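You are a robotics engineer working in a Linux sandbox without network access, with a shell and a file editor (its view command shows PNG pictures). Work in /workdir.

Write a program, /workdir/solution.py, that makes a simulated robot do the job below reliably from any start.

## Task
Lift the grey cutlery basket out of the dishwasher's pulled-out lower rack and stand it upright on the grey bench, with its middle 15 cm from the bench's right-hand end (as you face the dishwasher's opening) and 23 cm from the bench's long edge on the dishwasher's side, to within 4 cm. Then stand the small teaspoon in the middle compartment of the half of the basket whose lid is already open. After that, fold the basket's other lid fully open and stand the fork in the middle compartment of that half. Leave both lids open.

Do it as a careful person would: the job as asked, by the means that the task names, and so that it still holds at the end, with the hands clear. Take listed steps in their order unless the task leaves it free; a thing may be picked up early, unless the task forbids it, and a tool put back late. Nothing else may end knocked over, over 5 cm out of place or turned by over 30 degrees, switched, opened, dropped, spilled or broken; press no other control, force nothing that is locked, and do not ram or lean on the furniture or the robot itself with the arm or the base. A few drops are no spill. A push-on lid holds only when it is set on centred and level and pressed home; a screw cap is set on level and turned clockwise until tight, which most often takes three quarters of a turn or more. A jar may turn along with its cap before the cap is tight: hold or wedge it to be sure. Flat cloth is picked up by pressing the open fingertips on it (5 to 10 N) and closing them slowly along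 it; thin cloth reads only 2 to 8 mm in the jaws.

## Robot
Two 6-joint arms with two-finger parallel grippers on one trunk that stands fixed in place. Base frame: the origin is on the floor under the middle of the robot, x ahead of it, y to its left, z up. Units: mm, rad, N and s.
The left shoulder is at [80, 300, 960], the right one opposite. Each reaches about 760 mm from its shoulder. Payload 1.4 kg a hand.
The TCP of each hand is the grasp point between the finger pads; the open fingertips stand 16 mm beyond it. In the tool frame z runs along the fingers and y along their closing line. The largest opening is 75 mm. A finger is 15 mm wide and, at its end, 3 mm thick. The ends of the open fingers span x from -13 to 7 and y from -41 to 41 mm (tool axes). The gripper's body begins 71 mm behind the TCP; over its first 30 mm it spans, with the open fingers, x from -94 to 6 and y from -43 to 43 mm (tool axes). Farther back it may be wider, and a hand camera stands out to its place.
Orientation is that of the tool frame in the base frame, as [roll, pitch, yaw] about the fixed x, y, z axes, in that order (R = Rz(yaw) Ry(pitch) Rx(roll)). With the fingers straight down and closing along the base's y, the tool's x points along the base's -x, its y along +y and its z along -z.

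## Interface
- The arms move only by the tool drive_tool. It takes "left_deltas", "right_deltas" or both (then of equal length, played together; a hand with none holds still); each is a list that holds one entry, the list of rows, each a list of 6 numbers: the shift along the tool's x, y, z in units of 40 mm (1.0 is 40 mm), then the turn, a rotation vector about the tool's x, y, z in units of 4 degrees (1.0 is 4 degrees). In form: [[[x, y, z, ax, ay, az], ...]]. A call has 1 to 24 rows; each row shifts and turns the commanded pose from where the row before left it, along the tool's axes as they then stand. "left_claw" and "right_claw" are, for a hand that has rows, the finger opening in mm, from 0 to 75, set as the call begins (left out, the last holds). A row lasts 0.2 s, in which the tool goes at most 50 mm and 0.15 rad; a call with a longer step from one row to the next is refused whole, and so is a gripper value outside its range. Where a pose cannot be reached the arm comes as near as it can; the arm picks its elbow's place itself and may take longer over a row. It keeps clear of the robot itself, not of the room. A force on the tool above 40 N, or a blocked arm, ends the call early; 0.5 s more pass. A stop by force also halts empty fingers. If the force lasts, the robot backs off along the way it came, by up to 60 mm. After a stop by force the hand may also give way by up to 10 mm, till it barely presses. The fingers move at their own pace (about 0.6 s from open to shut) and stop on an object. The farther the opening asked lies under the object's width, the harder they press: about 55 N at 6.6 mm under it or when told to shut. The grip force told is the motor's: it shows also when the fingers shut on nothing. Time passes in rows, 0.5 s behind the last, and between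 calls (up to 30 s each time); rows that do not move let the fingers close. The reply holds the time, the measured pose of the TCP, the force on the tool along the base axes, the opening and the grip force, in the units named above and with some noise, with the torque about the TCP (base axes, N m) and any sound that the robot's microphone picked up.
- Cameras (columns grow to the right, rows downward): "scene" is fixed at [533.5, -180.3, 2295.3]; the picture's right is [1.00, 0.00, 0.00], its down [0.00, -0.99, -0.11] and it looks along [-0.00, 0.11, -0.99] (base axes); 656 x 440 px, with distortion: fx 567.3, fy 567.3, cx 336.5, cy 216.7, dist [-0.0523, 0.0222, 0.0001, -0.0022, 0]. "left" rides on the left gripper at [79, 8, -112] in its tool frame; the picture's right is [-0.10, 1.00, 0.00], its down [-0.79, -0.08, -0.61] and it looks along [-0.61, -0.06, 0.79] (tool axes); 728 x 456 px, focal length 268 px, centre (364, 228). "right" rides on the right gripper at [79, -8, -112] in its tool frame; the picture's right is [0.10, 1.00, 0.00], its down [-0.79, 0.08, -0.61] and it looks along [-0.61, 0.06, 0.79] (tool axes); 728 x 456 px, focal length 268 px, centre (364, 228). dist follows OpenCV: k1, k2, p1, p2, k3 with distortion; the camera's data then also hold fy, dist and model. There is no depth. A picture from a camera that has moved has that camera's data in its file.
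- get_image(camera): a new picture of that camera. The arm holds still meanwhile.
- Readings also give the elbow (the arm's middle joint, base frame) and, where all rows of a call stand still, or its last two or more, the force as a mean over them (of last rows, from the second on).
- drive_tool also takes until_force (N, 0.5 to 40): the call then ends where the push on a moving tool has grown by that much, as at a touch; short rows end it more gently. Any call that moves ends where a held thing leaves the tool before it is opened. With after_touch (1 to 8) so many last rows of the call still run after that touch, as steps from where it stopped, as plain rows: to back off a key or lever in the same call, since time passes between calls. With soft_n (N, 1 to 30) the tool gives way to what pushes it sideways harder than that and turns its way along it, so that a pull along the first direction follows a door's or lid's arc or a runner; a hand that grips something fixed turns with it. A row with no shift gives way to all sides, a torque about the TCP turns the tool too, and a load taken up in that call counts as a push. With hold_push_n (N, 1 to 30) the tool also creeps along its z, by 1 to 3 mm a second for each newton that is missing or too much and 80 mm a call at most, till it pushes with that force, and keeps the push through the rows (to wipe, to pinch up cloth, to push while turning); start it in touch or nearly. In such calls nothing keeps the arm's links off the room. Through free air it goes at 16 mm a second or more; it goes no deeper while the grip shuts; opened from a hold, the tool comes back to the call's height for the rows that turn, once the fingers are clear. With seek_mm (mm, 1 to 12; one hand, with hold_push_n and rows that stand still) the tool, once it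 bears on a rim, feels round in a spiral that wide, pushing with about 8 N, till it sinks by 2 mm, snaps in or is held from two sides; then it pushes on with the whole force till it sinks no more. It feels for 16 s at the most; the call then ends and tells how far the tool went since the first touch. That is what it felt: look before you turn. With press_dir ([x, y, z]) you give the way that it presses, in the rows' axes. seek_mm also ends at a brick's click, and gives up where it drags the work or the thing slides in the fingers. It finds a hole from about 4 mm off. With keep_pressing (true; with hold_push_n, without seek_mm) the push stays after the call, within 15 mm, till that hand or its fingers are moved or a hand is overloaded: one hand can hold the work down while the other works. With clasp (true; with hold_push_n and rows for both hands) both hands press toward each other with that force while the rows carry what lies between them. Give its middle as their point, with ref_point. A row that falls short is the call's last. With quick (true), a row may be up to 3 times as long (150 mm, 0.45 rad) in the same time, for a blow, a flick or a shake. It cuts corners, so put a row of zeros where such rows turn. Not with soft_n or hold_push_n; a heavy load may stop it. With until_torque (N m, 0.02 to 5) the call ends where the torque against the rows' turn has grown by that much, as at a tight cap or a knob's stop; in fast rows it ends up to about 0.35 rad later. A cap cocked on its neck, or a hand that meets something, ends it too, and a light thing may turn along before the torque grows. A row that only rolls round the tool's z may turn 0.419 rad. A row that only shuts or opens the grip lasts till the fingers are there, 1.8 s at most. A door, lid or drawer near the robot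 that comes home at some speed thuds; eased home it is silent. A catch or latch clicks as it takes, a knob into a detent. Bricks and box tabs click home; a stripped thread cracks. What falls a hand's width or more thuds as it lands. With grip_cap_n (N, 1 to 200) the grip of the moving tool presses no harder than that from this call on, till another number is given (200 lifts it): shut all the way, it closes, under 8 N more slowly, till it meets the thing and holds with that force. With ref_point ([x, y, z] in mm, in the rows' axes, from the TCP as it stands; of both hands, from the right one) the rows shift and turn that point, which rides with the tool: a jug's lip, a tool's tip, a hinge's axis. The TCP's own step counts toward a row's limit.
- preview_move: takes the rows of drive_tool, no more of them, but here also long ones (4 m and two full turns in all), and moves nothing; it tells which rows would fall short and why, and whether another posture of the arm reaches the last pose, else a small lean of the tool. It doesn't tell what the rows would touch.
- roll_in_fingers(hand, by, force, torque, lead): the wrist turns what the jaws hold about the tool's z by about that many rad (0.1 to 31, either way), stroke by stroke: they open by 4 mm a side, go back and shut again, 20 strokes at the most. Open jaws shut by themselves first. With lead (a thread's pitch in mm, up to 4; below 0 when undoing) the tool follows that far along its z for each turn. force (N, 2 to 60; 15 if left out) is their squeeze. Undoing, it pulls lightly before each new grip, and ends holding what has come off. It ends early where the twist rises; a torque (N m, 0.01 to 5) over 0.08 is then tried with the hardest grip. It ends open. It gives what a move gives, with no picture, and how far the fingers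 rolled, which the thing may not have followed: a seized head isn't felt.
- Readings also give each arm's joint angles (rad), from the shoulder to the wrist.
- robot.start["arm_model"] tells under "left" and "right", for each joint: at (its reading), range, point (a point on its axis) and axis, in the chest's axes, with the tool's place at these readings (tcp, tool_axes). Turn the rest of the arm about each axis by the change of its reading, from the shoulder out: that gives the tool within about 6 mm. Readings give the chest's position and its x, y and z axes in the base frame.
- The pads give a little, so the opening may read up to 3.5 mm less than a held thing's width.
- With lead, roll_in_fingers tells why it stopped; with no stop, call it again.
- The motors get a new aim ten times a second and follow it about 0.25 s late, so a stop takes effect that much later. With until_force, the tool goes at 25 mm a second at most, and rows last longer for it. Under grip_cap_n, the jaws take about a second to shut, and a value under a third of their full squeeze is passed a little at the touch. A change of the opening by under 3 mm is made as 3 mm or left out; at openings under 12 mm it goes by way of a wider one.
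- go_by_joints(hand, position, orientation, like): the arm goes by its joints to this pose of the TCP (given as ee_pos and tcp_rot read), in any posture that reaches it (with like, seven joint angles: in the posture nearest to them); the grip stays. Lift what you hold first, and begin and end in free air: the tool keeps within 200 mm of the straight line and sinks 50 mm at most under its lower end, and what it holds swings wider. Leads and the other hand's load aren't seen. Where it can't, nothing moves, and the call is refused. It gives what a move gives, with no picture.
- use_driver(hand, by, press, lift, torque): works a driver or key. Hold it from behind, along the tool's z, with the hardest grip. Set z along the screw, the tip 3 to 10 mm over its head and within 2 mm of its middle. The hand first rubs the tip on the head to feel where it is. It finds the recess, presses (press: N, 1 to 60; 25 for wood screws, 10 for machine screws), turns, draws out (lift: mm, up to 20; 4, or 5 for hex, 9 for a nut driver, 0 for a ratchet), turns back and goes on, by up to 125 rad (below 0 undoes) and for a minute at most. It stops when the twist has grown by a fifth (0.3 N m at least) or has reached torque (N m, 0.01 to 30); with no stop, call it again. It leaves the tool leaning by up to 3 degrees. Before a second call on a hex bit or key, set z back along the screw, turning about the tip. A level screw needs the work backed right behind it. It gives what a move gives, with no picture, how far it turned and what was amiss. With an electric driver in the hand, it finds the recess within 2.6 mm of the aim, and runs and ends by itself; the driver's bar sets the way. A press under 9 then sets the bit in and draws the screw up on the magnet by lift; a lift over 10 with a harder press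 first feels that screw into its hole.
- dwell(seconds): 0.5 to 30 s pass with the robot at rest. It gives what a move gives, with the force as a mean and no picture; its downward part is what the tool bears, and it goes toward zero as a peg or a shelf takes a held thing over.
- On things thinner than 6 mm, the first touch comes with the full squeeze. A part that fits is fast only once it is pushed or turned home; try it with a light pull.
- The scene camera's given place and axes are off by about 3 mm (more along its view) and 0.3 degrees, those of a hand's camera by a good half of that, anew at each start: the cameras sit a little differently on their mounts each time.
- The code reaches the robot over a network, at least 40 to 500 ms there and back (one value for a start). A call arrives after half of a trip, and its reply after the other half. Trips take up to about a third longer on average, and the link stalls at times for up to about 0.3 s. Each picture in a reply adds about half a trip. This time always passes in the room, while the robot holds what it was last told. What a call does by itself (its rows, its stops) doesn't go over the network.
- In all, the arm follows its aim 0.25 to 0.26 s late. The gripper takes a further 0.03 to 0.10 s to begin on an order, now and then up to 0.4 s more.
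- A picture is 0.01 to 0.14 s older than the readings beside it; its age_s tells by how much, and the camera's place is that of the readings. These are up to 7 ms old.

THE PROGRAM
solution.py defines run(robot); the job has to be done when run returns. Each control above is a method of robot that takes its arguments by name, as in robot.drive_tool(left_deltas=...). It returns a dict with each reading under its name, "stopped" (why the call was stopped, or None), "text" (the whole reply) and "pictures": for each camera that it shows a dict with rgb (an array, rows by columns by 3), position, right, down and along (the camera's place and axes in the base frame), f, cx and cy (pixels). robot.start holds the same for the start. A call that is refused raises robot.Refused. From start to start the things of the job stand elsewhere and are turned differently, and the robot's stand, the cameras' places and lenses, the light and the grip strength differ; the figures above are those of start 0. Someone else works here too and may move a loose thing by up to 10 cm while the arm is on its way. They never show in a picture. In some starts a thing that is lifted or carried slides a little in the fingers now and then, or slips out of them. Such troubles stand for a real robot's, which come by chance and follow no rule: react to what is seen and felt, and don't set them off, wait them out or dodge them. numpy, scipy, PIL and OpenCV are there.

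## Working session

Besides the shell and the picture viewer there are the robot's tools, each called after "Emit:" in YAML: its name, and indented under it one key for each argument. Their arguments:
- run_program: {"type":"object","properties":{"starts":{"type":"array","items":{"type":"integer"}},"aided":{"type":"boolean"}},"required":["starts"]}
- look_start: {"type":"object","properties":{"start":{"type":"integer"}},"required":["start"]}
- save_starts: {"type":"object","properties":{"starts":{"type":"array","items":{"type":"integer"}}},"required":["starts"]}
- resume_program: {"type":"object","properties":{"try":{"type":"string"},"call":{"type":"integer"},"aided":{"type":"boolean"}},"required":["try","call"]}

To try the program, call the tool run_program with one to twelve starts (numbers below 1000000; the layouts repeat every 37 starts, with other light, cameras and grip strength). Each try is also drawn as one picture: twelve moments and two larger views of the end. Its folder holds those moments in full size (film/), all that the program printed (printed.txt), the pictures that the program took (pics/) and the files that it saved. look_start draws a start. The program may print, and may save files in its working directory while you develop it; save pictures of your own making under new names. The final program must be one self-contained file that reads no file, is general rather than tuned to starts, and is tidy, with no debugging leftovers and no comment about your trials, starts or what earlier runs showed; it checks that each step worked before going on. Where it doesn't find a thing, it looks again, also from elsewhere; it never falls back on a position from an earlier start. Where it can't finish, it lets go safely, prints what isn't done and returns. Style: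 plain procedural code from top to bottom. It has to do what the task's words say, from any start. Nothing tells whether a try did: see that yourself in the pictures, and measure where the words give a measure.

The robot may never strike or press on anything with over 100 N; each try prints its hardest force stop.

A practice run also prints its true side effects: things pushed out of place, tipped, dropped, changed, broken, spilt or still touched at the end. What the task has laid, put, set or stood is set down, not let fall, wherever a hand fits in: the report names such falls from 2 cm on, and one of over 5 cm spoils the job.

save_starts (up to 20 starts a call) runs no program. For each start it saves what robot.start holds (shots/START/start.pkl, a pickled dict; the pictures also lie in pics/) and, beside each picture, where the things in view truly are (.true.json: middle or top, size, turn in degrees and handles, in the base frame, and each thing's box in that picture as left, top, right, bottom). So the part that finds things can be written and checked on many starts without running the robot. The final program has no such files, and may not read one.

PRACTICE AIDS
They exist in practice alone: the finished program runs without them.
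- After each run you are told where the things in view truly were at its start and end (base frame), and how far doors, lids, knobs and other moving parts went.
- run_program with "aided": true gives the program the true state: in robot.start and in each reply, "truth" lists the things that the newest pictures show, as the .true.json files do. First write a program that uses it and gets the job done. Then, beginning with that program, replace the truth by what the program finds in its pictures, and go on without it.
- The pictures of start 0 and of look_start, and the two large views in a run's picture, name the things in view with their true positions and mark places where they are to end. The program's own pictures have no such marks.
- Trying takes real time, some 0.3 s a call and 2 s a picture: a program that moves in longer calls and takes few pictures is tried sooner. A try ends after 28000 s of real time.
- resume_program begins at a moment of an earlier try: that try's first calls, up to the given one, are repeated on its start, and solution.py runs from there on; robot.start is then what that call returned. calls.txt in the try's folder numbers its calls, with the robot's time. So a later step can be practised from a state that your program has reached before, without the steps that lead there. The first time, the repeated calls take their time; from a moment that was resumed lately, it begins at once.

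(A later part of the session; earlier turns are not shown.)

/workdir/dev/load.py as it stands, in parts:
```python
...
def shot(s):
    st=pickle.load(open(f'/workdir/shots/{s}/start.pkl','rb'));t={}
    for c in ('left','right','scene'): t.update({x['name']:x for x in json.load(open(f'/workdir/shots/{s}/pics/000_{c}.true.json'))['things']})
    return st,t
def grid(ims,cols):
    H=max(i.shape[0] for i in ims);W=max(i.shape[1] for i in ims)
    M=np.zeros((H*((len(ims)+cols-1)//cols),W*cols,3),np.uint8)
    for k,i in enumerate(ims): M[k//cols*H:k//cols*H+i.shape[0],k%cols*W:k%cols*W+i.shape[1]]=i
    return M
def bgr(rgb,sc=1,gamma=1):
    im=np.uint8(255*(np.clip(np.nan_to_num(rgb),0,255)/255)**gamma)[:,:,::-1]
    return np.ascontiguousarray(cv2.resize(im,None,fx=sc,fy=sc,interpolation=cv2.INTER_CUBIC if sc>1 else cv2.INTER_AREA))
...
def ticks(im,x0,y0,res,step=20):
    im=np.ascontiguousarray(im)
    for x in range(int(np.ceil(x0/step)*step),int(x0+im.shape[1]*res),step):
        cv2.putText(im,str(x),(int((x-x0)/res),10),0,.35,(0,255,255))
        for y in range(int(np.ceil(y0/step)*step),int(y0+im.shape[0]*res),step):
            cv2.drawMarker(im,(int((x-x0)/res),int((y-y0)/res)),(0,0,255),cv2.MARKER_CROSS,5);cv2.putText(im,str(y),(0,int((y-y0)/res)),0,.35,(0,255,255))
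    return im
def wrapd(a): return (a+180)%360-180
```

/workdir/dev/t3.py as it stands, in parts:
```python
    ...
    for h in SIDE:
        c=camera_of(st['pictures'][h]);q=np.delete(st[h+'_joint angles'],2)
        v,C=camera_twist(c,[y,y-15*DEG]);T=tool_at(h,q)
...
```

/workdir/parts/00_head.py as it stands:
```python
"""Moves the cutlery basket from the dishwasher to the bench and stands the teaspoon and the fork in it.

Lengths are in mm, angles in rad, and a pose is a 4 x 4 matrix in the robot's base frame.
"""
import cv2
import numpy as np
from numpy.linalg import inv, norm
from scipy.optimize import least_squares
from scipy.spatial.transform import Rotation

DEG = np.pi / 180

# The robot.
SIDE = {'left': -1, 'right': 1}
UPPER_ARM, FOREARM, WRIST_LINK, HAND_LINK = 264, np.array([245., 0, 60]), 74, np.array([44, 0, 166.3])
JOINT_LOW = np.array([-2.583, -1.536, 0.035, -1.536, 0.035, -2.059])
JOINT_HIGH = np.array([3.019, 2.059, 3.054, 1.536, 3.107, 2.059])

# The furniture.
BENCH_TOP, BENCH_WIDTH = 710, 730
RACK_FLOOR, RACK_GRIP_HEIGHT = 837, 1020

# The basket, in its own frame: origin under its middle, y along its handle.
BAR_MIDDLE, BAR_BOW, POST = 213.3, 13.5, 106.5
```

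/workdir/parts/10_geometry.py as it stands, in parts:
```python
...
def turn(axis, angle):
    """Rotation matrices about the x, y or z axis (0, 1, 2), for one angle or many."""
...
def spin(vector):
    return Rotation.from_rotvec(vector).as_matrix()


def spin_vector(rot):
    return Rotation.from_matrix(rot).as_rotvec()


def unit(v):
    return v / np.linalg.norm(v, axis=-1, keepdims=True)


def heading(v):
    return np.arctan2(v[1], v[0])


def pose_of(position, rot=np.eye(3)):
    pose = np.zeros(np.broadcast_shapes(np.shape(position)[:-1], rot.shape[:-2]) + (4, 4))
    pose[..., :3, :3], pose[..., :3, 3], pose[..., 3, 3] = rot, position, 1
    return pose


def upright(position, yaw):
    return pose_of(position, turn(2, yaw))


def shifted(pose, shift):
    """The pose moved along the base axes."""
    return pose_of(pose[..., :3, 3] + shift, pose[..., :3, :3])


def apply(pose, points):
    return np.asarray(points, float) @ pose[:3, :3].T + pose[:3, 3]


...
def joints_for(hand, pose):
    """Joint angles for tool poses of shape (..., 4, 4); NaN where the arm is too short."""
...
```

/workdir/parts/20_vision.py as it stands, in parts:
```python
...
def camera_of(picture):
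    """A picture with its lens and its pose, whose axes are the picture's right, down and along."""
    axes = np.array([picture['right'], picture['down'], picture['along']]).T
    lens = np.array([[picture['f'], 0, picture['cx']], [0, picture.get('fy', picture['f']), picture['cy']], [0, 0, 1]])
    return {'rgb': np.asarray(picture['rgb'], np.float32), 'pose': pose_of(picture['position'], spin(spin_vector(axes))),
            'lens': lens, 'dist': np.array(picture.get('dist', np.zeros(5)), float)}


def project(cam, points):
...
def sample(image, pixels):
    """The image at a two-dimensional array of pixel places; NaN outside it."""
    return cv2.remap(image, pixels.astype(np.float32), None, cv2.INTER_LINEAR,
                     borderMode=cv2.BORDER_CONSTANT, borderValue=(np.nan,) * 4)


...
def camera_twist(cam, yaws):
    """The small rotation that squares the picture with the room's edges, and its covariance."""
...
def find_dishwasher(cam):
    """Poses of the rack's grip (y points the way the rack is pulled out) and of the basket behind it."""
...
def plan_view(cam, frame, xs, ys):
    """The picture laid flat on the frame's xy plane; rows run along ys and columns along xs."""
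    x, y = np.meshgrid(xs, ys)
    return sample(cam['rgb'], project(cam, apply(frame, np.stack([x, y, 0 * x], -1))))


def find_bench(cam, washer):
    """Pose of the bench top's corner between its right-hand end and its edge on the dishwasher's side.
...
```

View /workdir/view/a.png

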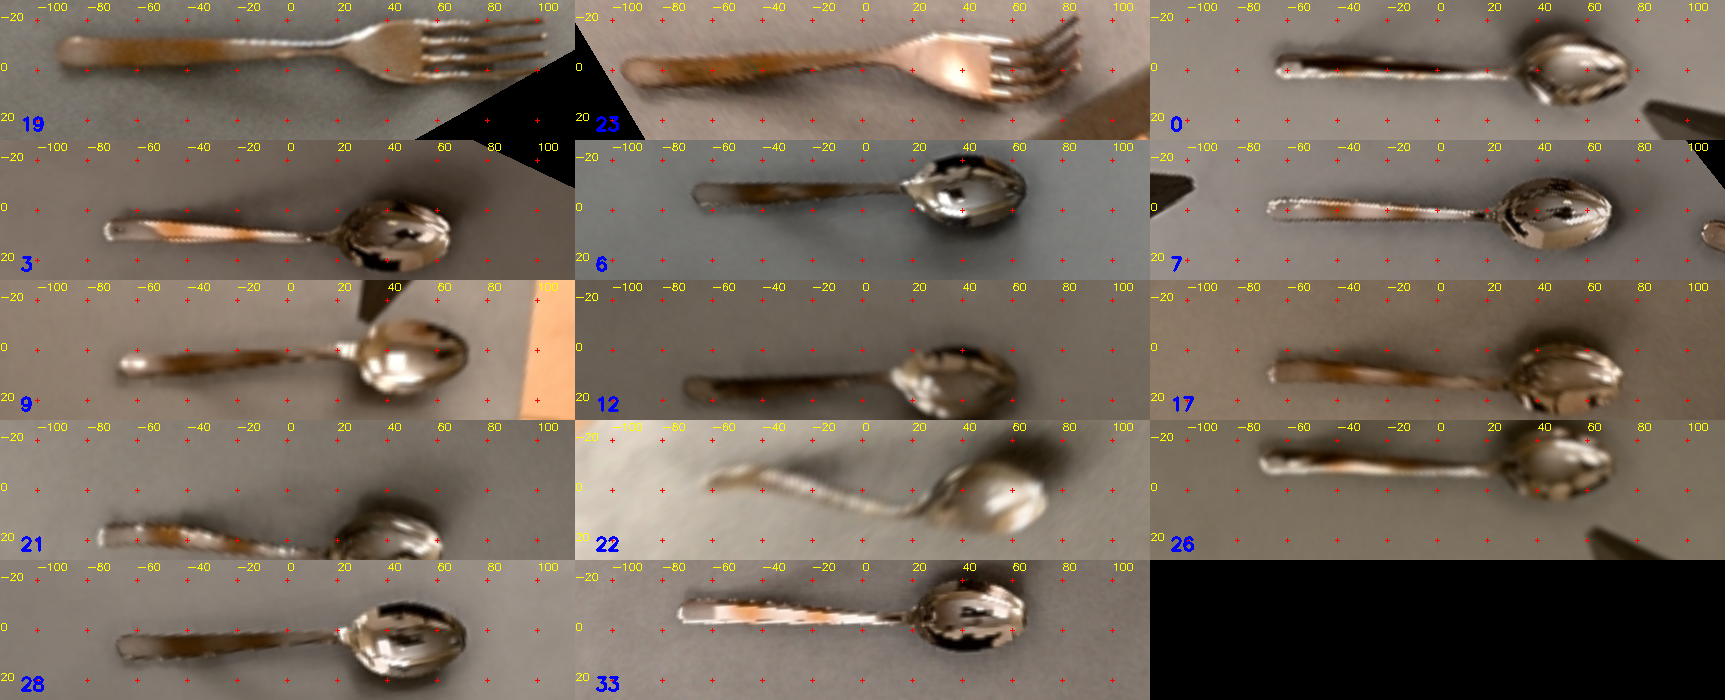

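```bash
cd /workdir; cat >> parts/00_head.py <<'E'
# The cutlery as it lies, from the handle's end to the head: place along it, half width, height of its edge.
CUTLERY = {
    'teaspoon': np.array([[-70, 2, 4], [-67, 4.5, 3], [-56, 5.2, 2], [-40, 4.5, 4], [-10, 3.2, 10], [12, 2.3, 13], [20, 2.8, 11],
                          [24, 6, 10], [30, 11, 9], [38, 13.8, 9], [46, 14.5, 9], [55, 13, 9], [63, 9.5, 9], [68, 5, 9], [70, 1, 9]]),
    'fork': np.array([[-97.5, 2.5, 5], [-94, 6, 4], [-80, 6.5, 2], [-50, 5.3, 5], [-20, 3.3, 11], [5, 2.3, 14], [15, 3, 13],
                      [25, 7.5, 9], [35, 11, 5], [45, 12.5, 3], [60, 12.3, 3], [80, 11.5, 10], [97.5, 10.5, 21]]),
}


E
cat > parts/25_cutlery.py <<'E'
# ---------------------------------------------------------------- finding the cutlery

def outline_of(name):
    """Points all round a piece of cutlery, in its own frame, and their outward normals."""
    shape = CUTLERY[name]
    loop = np.vstack([shape, shape[::-1] * [1, -1, 1], shape[:1]])
    run = np.r_[0, np.cumsum(norm(np.diff(loop, axis=0), axis=1))]
    places = np.arange(0, run[-1], 2.5)
    points, ahead = (np.stack([np.interp(places + more, run, column) for column in loop.T], 1) for more in (0, 0.1))
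    return points, unit((ahead - points)[:, [1, 0, 2]] * [-1, 1, 0])


def outline_strength(cam, name, poses, width):
    """For each pose, how well the picture has an edge all round the piece and a calm surface beyond it."""
    points, normals = outline_of(name)
    light = np.log(cv2.GaussianBlur(cam['rgb'], (0, 0), 0.6) + 8)
    seen = []
    for out in (-width, width, 3 * width):
        world = (points + out * normals) @ poses[:, :3, :3].transpose(0, 2, 1) + poses[:, None, :3, 3]
        seen.append(sample(light, project(cam, world)))
    step, beyond = (np.tanh(norm(a - b, axis=2) / 0.5) for a, b in zip(seen, seen[1:]))
    return np.nan_to_num(step - beyond).mean(1)


def refine_piece(cam, name, pose, spread):
    """The pose near a guess at which the outline fits best, and its strength; spread is in the piece's axes."""
    pixel = norm(pose[:3, 3] - cam['pose'][:3, 3]) / cam['lens'][0, 0]
    random, middle, deviation = np.random.default_rng(0), np.zeros(6), np.diag(spread)
    for width in np.geomspace(max(2.5, pixel), max(1.0, pixel), 9):
        tries = middle + random.normal(size=(400, 6)) @ deviation
        poses = pose @ pose_of(tries[:, :3], spin(tries[:, 3:]))
        strength = outline_strength(cam, name, poses, width)
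        best = tries[np.argsort(0.002 * np.square(tries / spread).sum(1) - strength)[:30]]
        middle, deviation = best.mean(0), np.linalg.cholesky(np.cov(best.T) + np.diag(np.square(spread)) * 1e-4).T
    pose = pose @ pose_of(middle[:3], spin(middle[3:]))
    return pose, outline_strength(cam, name, pose[None], width)[0]


def find_piece(cam, name, centre, reach, may_lie_at, height_doubt):
    """The pose of the named piece on the bench within reach of a place, or None."""
    step = 2.0
    span = np.arange(-reach - 120, reach + 120, step)
    frame = pose_of([centre[0], centre[1], BENCH_TOP])
    view = plan_view(cam, shifted(frame, [0, 0, 7]), span, span)
    known = np.isfinite(view).all(2)
    if not known.any():
        return None
    view[~known] = np.median(view[known], 0)
    ground = cv2.medianBlur(np.uint8(view), 25).astype(np.float32)
    odd = np.tanh(norm(np.log((view + 8) / (ground + 8)), axis=2) / 0.35) * known
    places = apply(frame, np.stack([*np.meshgrid(span, span), 0 * odd], -1))
    allowed = may_lie_at(places) & (norm(places - frame[:3, 3], axis=2) < reach)
    matches = []
    for yaw in np.arange(0, 360, 4) * DEG:
        body = np.zeros((115, 115), np.uint8)
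        corners = (outline_of(name)[0] @ turn(2, yaw).T)[:, :2] / step + 57
        cv2.fillPoly(body, [np.int32(corners * 16)], 1, shift=4)
        ring = cv2.dilate(body, np.ones((11, 11))) - cv2.dilate(body, np.ones((3, 3)))
        score = cv2.filter2D(odd, -1, np.float32(body / body.sum() - 1.5 * ring / ring.sum())) * allowed
        matches.append((score.max(), places.reshape(-1, 3)[score.argmax()], yaw))
    tried, fits = [], []
    for score, place, yaw in sorted(matches, key=lambda match: -match[0]):
        if len(tried) < 3 and score > 0.1 and all(norm(place - p) > 40 or np.cos(yaw - y) < 0.9 for p, y in tried):
            tried.append((place, yaw))
            pose, strength = refine_piece(cam, name, upright(place, yaw), [4, 2, height_doubt, 1e-3, 1e-3, 0.04])
            fits.append((strength + score, strength, score, pose))
    return max(fits, key=lambda fit: fit[0]) if fits else None


E
cat > dev/t5.py <<'E'
from load import *
ims=[]
for s in range(37):
    st,t=shot(s);c=camera_of(st['pictures']['scene']);t0=time.time();o=[]
    w,b=find_dishwasher(c);cor=find_bench(c,w)
    def ok(P):
        p=apply(inv(cor),P);d=apply(inv(w),P)
        return (p[...,0]>0)&(p[...,0]<800)&(p[...,1]>0)&(p[...,1]<730)&~((abs(d[...,0])<290)&(d[...,1]<130))
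    for n in CUTLERY:
        r=find_piece(c,n,apply(cor,[300,400,0]),400,ok,.1)
        if r is None: o.append('none');continue
        _,a,sc,P=r
        o+=[n[0],round(a,2),round(sc,2)]
        if n in t: o+=[(P[:2,3]-t[n]['centre'][:2]).round(),round(wrapd(heading(P[:,0])/DEG-t[n]['yaw']))]
        im=bgr(plan_view(c,shifted(P,[0,0,7]),np.arange(-125,125,1),np.arange(-40,40,1)));cv2.putText(im,f'{s} {n[0]} {a:.2f} {sc:.2f}',(2,12),0,.45,(0,255,255));ims.append(im)
    print(s,*o,round(time.time()-t0,1))
cv2.imwrite('view/a.png',grid(ims,6))
E
python3 dev/t5.py
```

```text
0 t 0.43 0.34 [1. 4.] 2 f 0.4 0.41 [1. 4.] 0 2.5
1 t 0.43 0.42 [-10.   1.] 1 f 0.23 0.42 [ 279. -103.] -132 2.8
2 t 0.5 0.5 [ 7. -1.] 0 f 0.36 0.45 [ 6. -1.] -1 2.7
3 t 0.35 0.39 [ -7. -19.] 2 f 0.44 0.31 [-2. -8.] 1 2.7
4 t 0.39 0.33 [ 24. 134.] 89 f 0.35 0.36 [ 6. -3.] 0 2.6
5 t 0.45 0.41 [-3. 15.] 0 f 0.3 0.41 [-5. 15.] 1 2.7
6 t 0.47 0.43 [-7. 11.] -1 f 0.26 0.25 [-6. 13.] 176 2.8
7 t 0.41 0.39 [-12.  76.] -34 f 0.41 0.33 [-1. 10.] 0 2.7
8 t 0.62 0.5 [3. 7.] 0 f 0.42 0.36 [2. 7.] -1 2.7
9 t 0.47 0.26 [  32. -282.] 171 f 0.35 0.34 [ 229. -363.] 171 2.6
10 t 0.49 0.47 [5. 8.] 0 f 0.42 0.39 [7. 7.] 0 2.5
11 t 0.59 0.55 [ 1. -8.] 0 f 0.35 0.4 [  3. -10.] 1 2.6
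12 t 0.54 0.45 [-3.  1.] 1 f 0.51 0.34 [ -32. -518.] 158 2.6
13 t 0.49 0.49 [7. 2.] 0 f 0.4 0.34 [ 3. -0.] 0 2.4
14 t 0.45 0.44 [6. 2.] 1 f 0.29 0.33 [266. -73.] 176 2.7
15 t 0.51 0.38 [-263.  115.] 53 f 0.47 0.48 [-12.  -5.] 0 2.7
16 t 0.67 0.49 [7. 4.] 0 f 0.46 0.33 [3. 2.] -1 2.5
17 t 0.57 0.35 [ 2. -1.] 1 f 0.43 0.26 [2. 0.] -2 2.7
18 t 0.47 0.46 [5. 2.] 0 f 0.24 0.35 [86. 10.] 4 2.6
19 t 0.42 0.37 [ 4. -1.] -1 f 0.37 0.3 [ 6. -3.] -1 2.7
20 t 0.62 0.56 [-0. -4.] 0 f 0.25 0.42 [276. -98.] 116 2.7
21 t 0.45 0.44 [-4. -3.] 0 f 0.35 0.28 [-3. -3.] 1 2.5
22 t 0.46 0.35 [7. 3.] 0 f 0.32 0.36 [6. 2.] 0 2.7
23 t 0.44 0.38 [-6.  4.] 1 f 0.27 0.25 [-4.  1.] 175 2.7
24 t 0.19 0.33 [391. 264.] -29 f 0.37 0.27 [ 129. -445.] -146 2.6
25 t 0.44 0.35 [ 1. 11.] 0 f 0.28 0.33 [-4.  8.] 0 2.6
26 t 0.44 0.35 [13. -8.] 3 f 0.25 0.32 [ 175. -393.] 129 2.7
27 t 0.53 0.44 [ 7. -0.] 1 f 0.29 0.44 [7. 1.] 2 2.6
28 t 0.6 0.45 [-1.  6.] 0 f 0.43 0.49 [-1.  1.] 0 2.5
29 t 0.52 0.38 [-2. -2.] -2 f 0.29 0.31 [55. 70.] -6 2.7
30 t 0.64 0.52 [5. 7.] 0 f 0.3 0.37 [3. 8.] 0 2.6
31 t 0.54 0.5 [-4. -0.] -1 f 0.44 0.38 [-5. -0.] 0 2.7
32 t 0.53 0.45 [-5. -4.] 1 f 0.33 0.33 [  30. -166.] 30 2.7
33 t 0.45 0.33 [11.  4.] 0 f 0.27 0.26 [12. -1.] 175 2.5
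34 t 0.51 0.41 [0. 6.] 0 f 0.26 0.38 [ 70. -42.] 2 2.7
35 t 0.56 0.52 [-7. -6.] -1 f 0.3 0.36 [-6. -6.] 0 2.6
36 t 0.46 0.49 [  3. -15.] 1 f 0.35 0.35 [  4. -15.] 0 2.8
```

View /workdir/view/a.png

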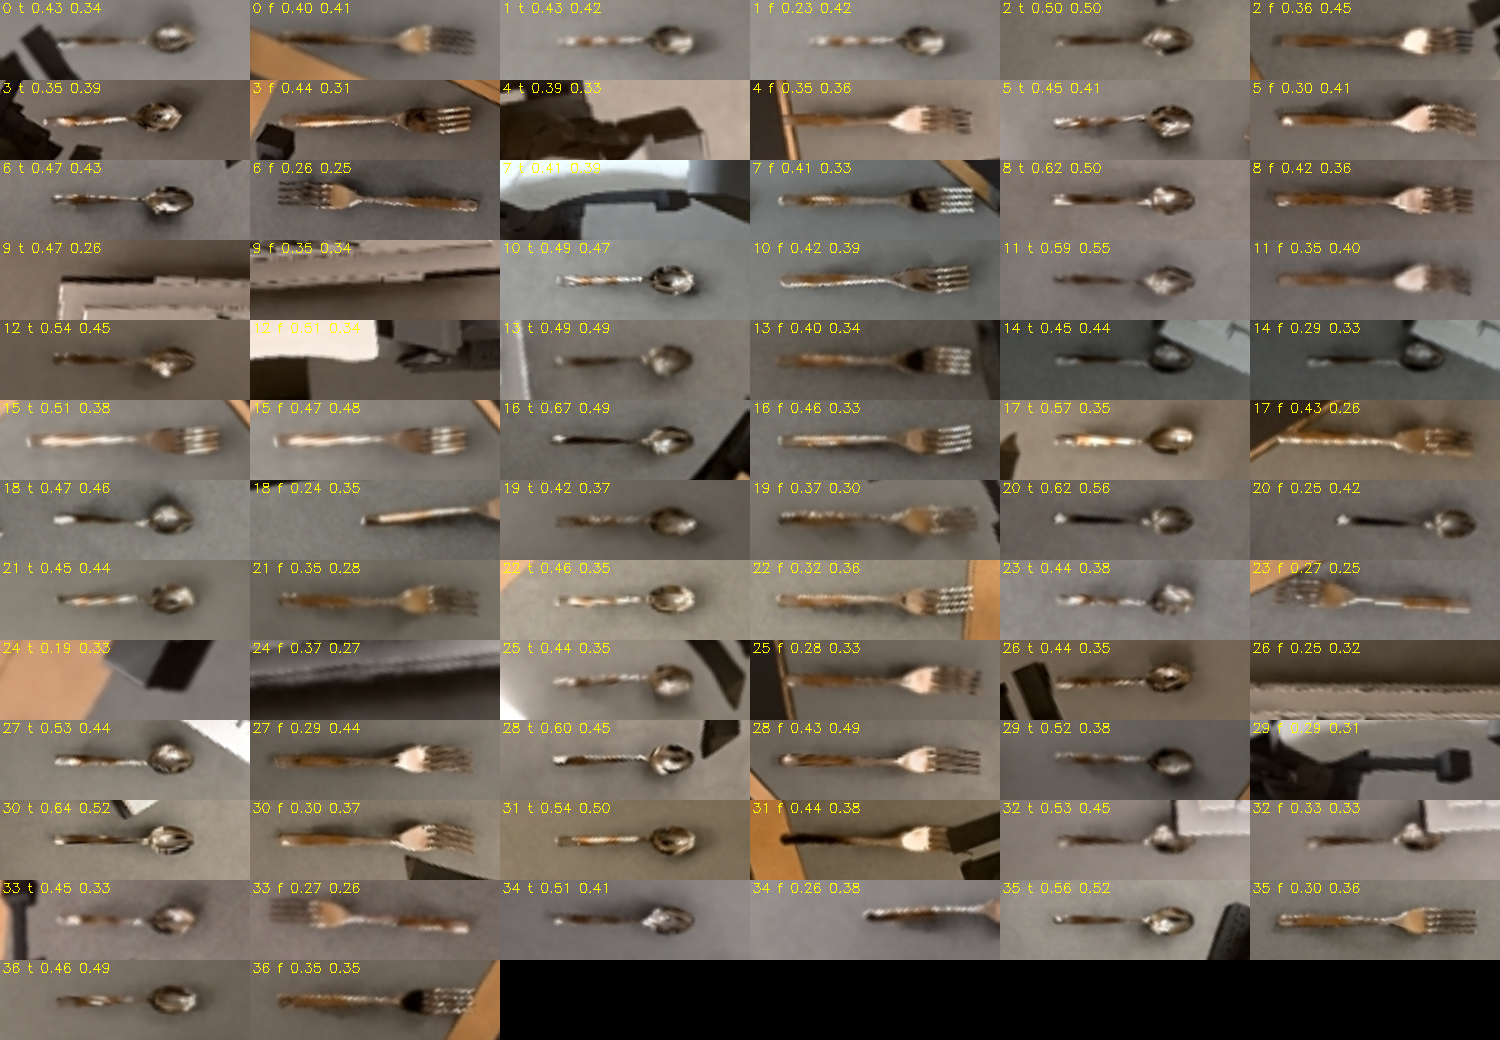

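```bash
cd /workdir; cat > dev/t6.py <<'E'
from load import *
C=pickle.load(open('dev/cams_start.pkl','rb'));rows=[]
for s in range(37):
    st,t=shot(s);c=C[s,'left'];c0=camera_of(st['pictures']['left'])
    for n in ['teaspoon']:
        if n not in t: continue
        x=t[n];F=upright([*x['centre'][:2],710],x['yaw']*DEG);L=x['size'][0]/2
        uv=project(c,apply(F,[[-L,0,0],[L,0,0],[0,0,0]]))
        if (uv[:,1]<-20).any() or (uv[:,0]<0).any() or (uv[:,0]>728).any() or ((uv[:,1]>240)&(abs(uv[:,0]-370)<190)).any() or (uv[:,1]>450).any() or s in(22,23): continue
        r=find_piece(c,n,F[:3,3],40,lambda P:np.ones(P.shape[:2],bool),6)
        if r is None or r[1]<.4: continue
        v=spin_vector(c['pose'][:3,:3]@c0['pose'][:3,:3].T)
        d=c['pose'][:3,3]-(r[3][:3,3]-F[:3,3])-c0['pose'][:3,3]
        print(s,round(r[1],2),'rot',v/DEG,'true-read',d,'J4model-read',c['pose'][:3,3]-c0['pose'][:3,3],'yaw',round(wrapd(heading(r[3][:,0])/DEG-x['yaw']),1));rows.append((v,d,c0['pose'][:3,3]))
A=np.vstack([np.c_[np.cross(v,np.eye(3)).T,np.eye(3)] for v,d,_ in rows]);b=np.concatenate([d for v,d,_ in rows])
x=np.linalg.lstsq(A,b,rcond=None)[0];print('lever',x,'cam',rows[0][2],(A@x-b).reshape(-1,3).std(0))
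E
python3 dev/t6.py
```

```text
6 0.46 rot [-0.1 -1.9  1.5] true-read [-5.  -1.9  1.7] J4model-read [ 4.2 -3.3 -4. ] yaw -0.9
9 0.42 rot [ 0.5  1.4 -0.9] true-read [ 0.4 -0.8  4.7] J4model-read [-3.   2.4  3.1] yaw -0.8
11 0.43 rot [-1.4  0.8  0.9] true-read [ 5.5 -0.8  0.4] J4model-read [-1.9 -3.3  1.6] yaw -0.8
12 0.45 rot [-1.1  4.1 -0.5] true-read [5.7 1.  9.4] J4model-read [-9.   0.1  9. ] yaw -0.3
16 0.45 rot [-1.8  3.7  6.8] true-read [ 4.8 -9.1 10.2] J4model-read [ -7.9 -16.4   8.1] yaw -0.3
28 0.5 rot [ 0.2  0.8 -0.3] true-read [ 4.5 -0.7 -0.4] J4model-read [-1.8  0.7  1.8] yaw -1.2
32 0.46 rot [-1.1 -0.2  0.8] true-read [ 15.4 -14.3   0.2] J4model-read [ 0.4 -2.8 -0.6] yaw 0.9
33 0.49 rot [ 1.   1.2 -3.1] true-read [3.4 2.7 3.7] J4model-read [-1.9  7.7  2.9] yaw 0.2
lever [-83.8  -2.5  26.3   3.7  -2.3   1.9] cam [319.  306.3 995.8] [5.2 4.4 2.2]
```

```bash
cd /workdir; cat > dev/t7.py <<'E'
from load import *
L=pickle.load(open('runs/007_start0/log.pkl','rb'))
rows=[];prev=None
for tag,cmd,r in L:
    if tag!='drive': continue
    h='left';q=np.delete(r[h+'_joint angles'],2);qc=joints_for(h,pose_of(*cmd[h]));T=pose_of(r[h+'_ee_pos'],Rotation.from_euler('xyz',r[h+'_tcp_rot']).as_matrix())
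    qm=joints_for(h,T)
    if prev is not None and np.abs(qc-prev).max()>1e-3: print((qc-prev)/DEG,((qm-qc)/DEG).round(2).tolist(),((qm-q)/DEG).round(2).tolist())
    prev=qc
ims=[]
for s,z in((0,785),(12,785),(7,960),(14,785)):
    st,t=shot(s);c=camera_of(st['pictures']['scene']);w,b=find_dishwasher(c);cor=find_bench(c,w)
    v,C=camera_twist(c,[heading(w[:,0]),heading(cor[:,0])]);c['pose'][:3,:3]=spin(v)@c['pose'][:3,:3];w,b=find_dishwasher(c)
    print(apply(inv(w),c['pose'][:3,3]))
    ims.append(ticks(bgr(plan_view(c,shifted(w,[0,0,z]),np.arange(-400,400,1.3),np.arange(-700,200,1.3)),1,.8),-400,-700,1.3,50))
cv2.imwrite('view/a.png',grid(ims[:3],3))
E
python3 dev/t7.py
```

```text
[  0.   -1.8 -14.6  16.4  -0.   -0.1] [-0.05, 0.5, 0.8, -0.41, 0.03, -0.03] [-0.01, -0.04, 0.08, -0.0, 0.03, 0.01]
[  42.4  -77.    74.2  -47.3  -22.3 -100.2] [0.16, -0.3, -0.38, 0.51, 0.26, 0.69] [0.06, -0.01, 0.02, -0.06, -0.03, 0.06]
[ 25.9  81.9 -84.3  51.4  31.4   3.4] [-0.02, -1.02, 1.15, -0.65, -0.37, -0.3] [-0.09, 0.09, -0.18, 0.18, -0.03, -0.06]
[-16.4 -10.9   6.2  -5.5 -14.6   9.3] [0.08, 0.49, 0.1, 0.19, -0.02, -0.45] [-0.05, 0.05, -0.13, 0.08, -0.01, -0.03]
[-19.6 -27.   45.5 -35.1 -22.  141. ] [0.16, 0.27, -0.12, 0.18, 0.15, -0.32] [0.08, 0.01, -0.05, 0.04, 0.02, -0.08]
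[-4.9 -6.8 11.4 -8.8 -5.5 35.2] [0.13, 0.3, -0.31, 0.48, 0.28, -0.26] [0.02, -0.01, 0.03, -0.01, 0.05, 0.04]
[  1.7  34.5 -42.8  35.5   5.1  15.3] [-0.18, -0.43, 0.31, -0.08, -0.34, -0.57] [0.05, -0.05, 0.02, -0.01, -0.01, 0.02]
[  24.2   -1.5   -5.4   -3.    21.7 -137.6] [-0.17, 0.34, 0.58, 0.17, -0.33, -0.0] [0.02, 0.06, -0.05, -0.03, 0.06, -0.05]
[  4.   -0.2  -0.9  -0.5   3.6 -22.9] [-0.14, 0.25, 0.72, 0.03, -0.34, 0.04] [0.01, 0.01, -0.0, 0.08, 0.06, -0.03]
[-17.8  -8.5   7.   -5.  -21.5  18.5] [0.03, 0.28, 0.21, -0.01, 0.34, -0.34] [0.0, -0.13, 0.19, -0.17, 0.04, 0.08]
[ 18.1  -9.2  18.4 -18.7  28.6  26.8] [-0.33, 0.3, -0.21, 0.25, -0.67, -0.16] [0.01, 0.06, 0.02, -0.06, -0.03, -0.03]
[ 14.3   1.3   1.4   8.4  20.4 -64.5] [-0.23, -0.5, -0.18, -0.32, -0.75, 0.45] [0.05, 0.07, -0.01, -0.01, 0.01, 0.06]
[-26.6   8.2 -21.7  22.  -27.4 133.7] [0.33, -0.54, 0.57, -0.36, 0.3, 0.07] [-0.0, 0.08, -0.04, 0.03, -0.06, 0.13]
[-10.    3.1  -8.2   8.2 -10.3  50.1] [0.2, -0.51, 0.59, -0.29, 0.0, -0.27] [-0.03, 0.1, -0.09, 0.04, -0.04, -0.08]
[  21.3   -5.    10.1  -13.2   16.6 -140.3] [-0.07, 0.32, -0.04, 0.22, -0.24, 0.45] [-0.09, -0.07, -0.05, 0.02, -0.04, 0.08]
[  3.5  -0.8   1.7  -2.2   2.8 -23.4] [-0.13, 0.16, 0.28, -0.11, -0.28, 0.49] [0.02, -0.03, 0.06, -0.05, -0.01, -0.01]
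[-19.7   9.7 -20.2  12.5 -19.7  66.5] [0.11, -0.78, 1.0, -0.47, 0.16, -0.42] [0.03, 0.14, -0.11, 0.13, -0.07, -0.09]
[ -0.2 -11.3  26.7 -16.5  -3.3 -11.5] [0.11, 0.24, 0.11, -0.0, 0.32, 0.1] [-0.01, 0.01, 0.08, -0.07, -0.06, -0.03]
[  19.3   15.3  -19.4   15.1    9.8 -100.8] [-0.17, -0.87, 1.22, -0.83, -0.34, 0.2] [-0.02, -0.01, 0.01, -0.02, -0.01, -0.03]
[-32.8  -5.1  13.3  -5.  -29.6 128.3] [0.03, 0.16, 0.43, -0.2, 0.19, -0.26] [0.06, -0.04, -0.02, 0.02, 0.05, 0.01]
[-6.8 -1.1  2.8 -1.  -6.2 26.7] [0.0, 0.5, 0.07, -0.1, 0.36, -0.5] [0.0, -0.07, 0.09, -0.06, -0.11, 0.04]
[ 9.4  1.3 -6.8  1.4 14.  54.6] [-0.38, -0.48, 0.53, -0.17, -0.58, -0.6] [-0.06, -0.02, 0.02, 0.04, 0.03, -0.06]
[  16.8   -5.8    3.9   -4.6   15.5 -144.1] [-0.17, 0.53, 0.03, 0.15, -0.43, 0.26] [0.04, 0.02, -0.01, -0.04, 0.0, 0.02]
[  7.7  -2.7   1.8  -2.1   7.1 -66. ] [-0.24, 0.31, 0.32, -0.1, -0.3, 0.24] [0.04, 0.02, 0.02, 0.04, 0.14, 0.08]
[ 10.6 -28.9  35.6 -34.1  11.6  61.8] [-0.17, 0.17, -0.09, 0.36, -0.48, -0.16] [-0.07, 0.1, -0.09, 0.07, -0.08, -0.09]
[ -0.9  37.6 -44.   37.2   3.6 -30.4] [0.13, -1.22, 1.55, -0.85, -0.38, 0.14] [-0.01, -0.04, -0.0, -0.01, -0.04, 0.04]
[-22.4 -10.9   6.5  -0.7 -14.8 140.7] [0.19, 0.25, 0.21, -0.2, 0.09, -0.39] [0.04, -0.0, 0.07, 0.06, -0.04, 0.02]
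[-1.9 -0.9  0.5 -0.1 -1.2 11.7] [-0.06, 0.24, 0.22, -0.15, -0.22, -0.53] [0.04, 0.05, -0.01, 0.06, 0.02, 0.09]
[-16.8   5.   10.6 -12.3 -28.7 -42.4] [0.06, -0.87, 0.16, 0.05, 0.56, 0.23] [0.05, -0.07, 0.02, 0.07, 0.03, 0.04]
[  8.9 -30.   23.1  -7.2  17.6  71.1] [-0.47, 0.14, 0.02, 0.25, -0.63, -0.5] [-0.03, 0.05, 0.03, 0.02, -0.02, -0.15]
[ -11.7   -9.8   12.1  -45.4  -27.5 -122.7] [-0.08, 0.09, -0.0, 0.16, 0.0, 0.54] [-0.01, -0.0, 0.09, -0.07, -0.05, -0.03]
[ -3.9  -3.3   4.  -15.1  -9.2 -40.9] [-0.3, 0.26, -0.12, 0.33, -0.49, 0.38] [-0.08, 0.11, -0.13, 0.1, -0.25, -0.07]
[-202.8 -149.8 2295.3]
[-156.2 -237.5 1930.7]
[-623.7  -63.6 2242.4]
[-447.7  -73.3 1957.4]
```

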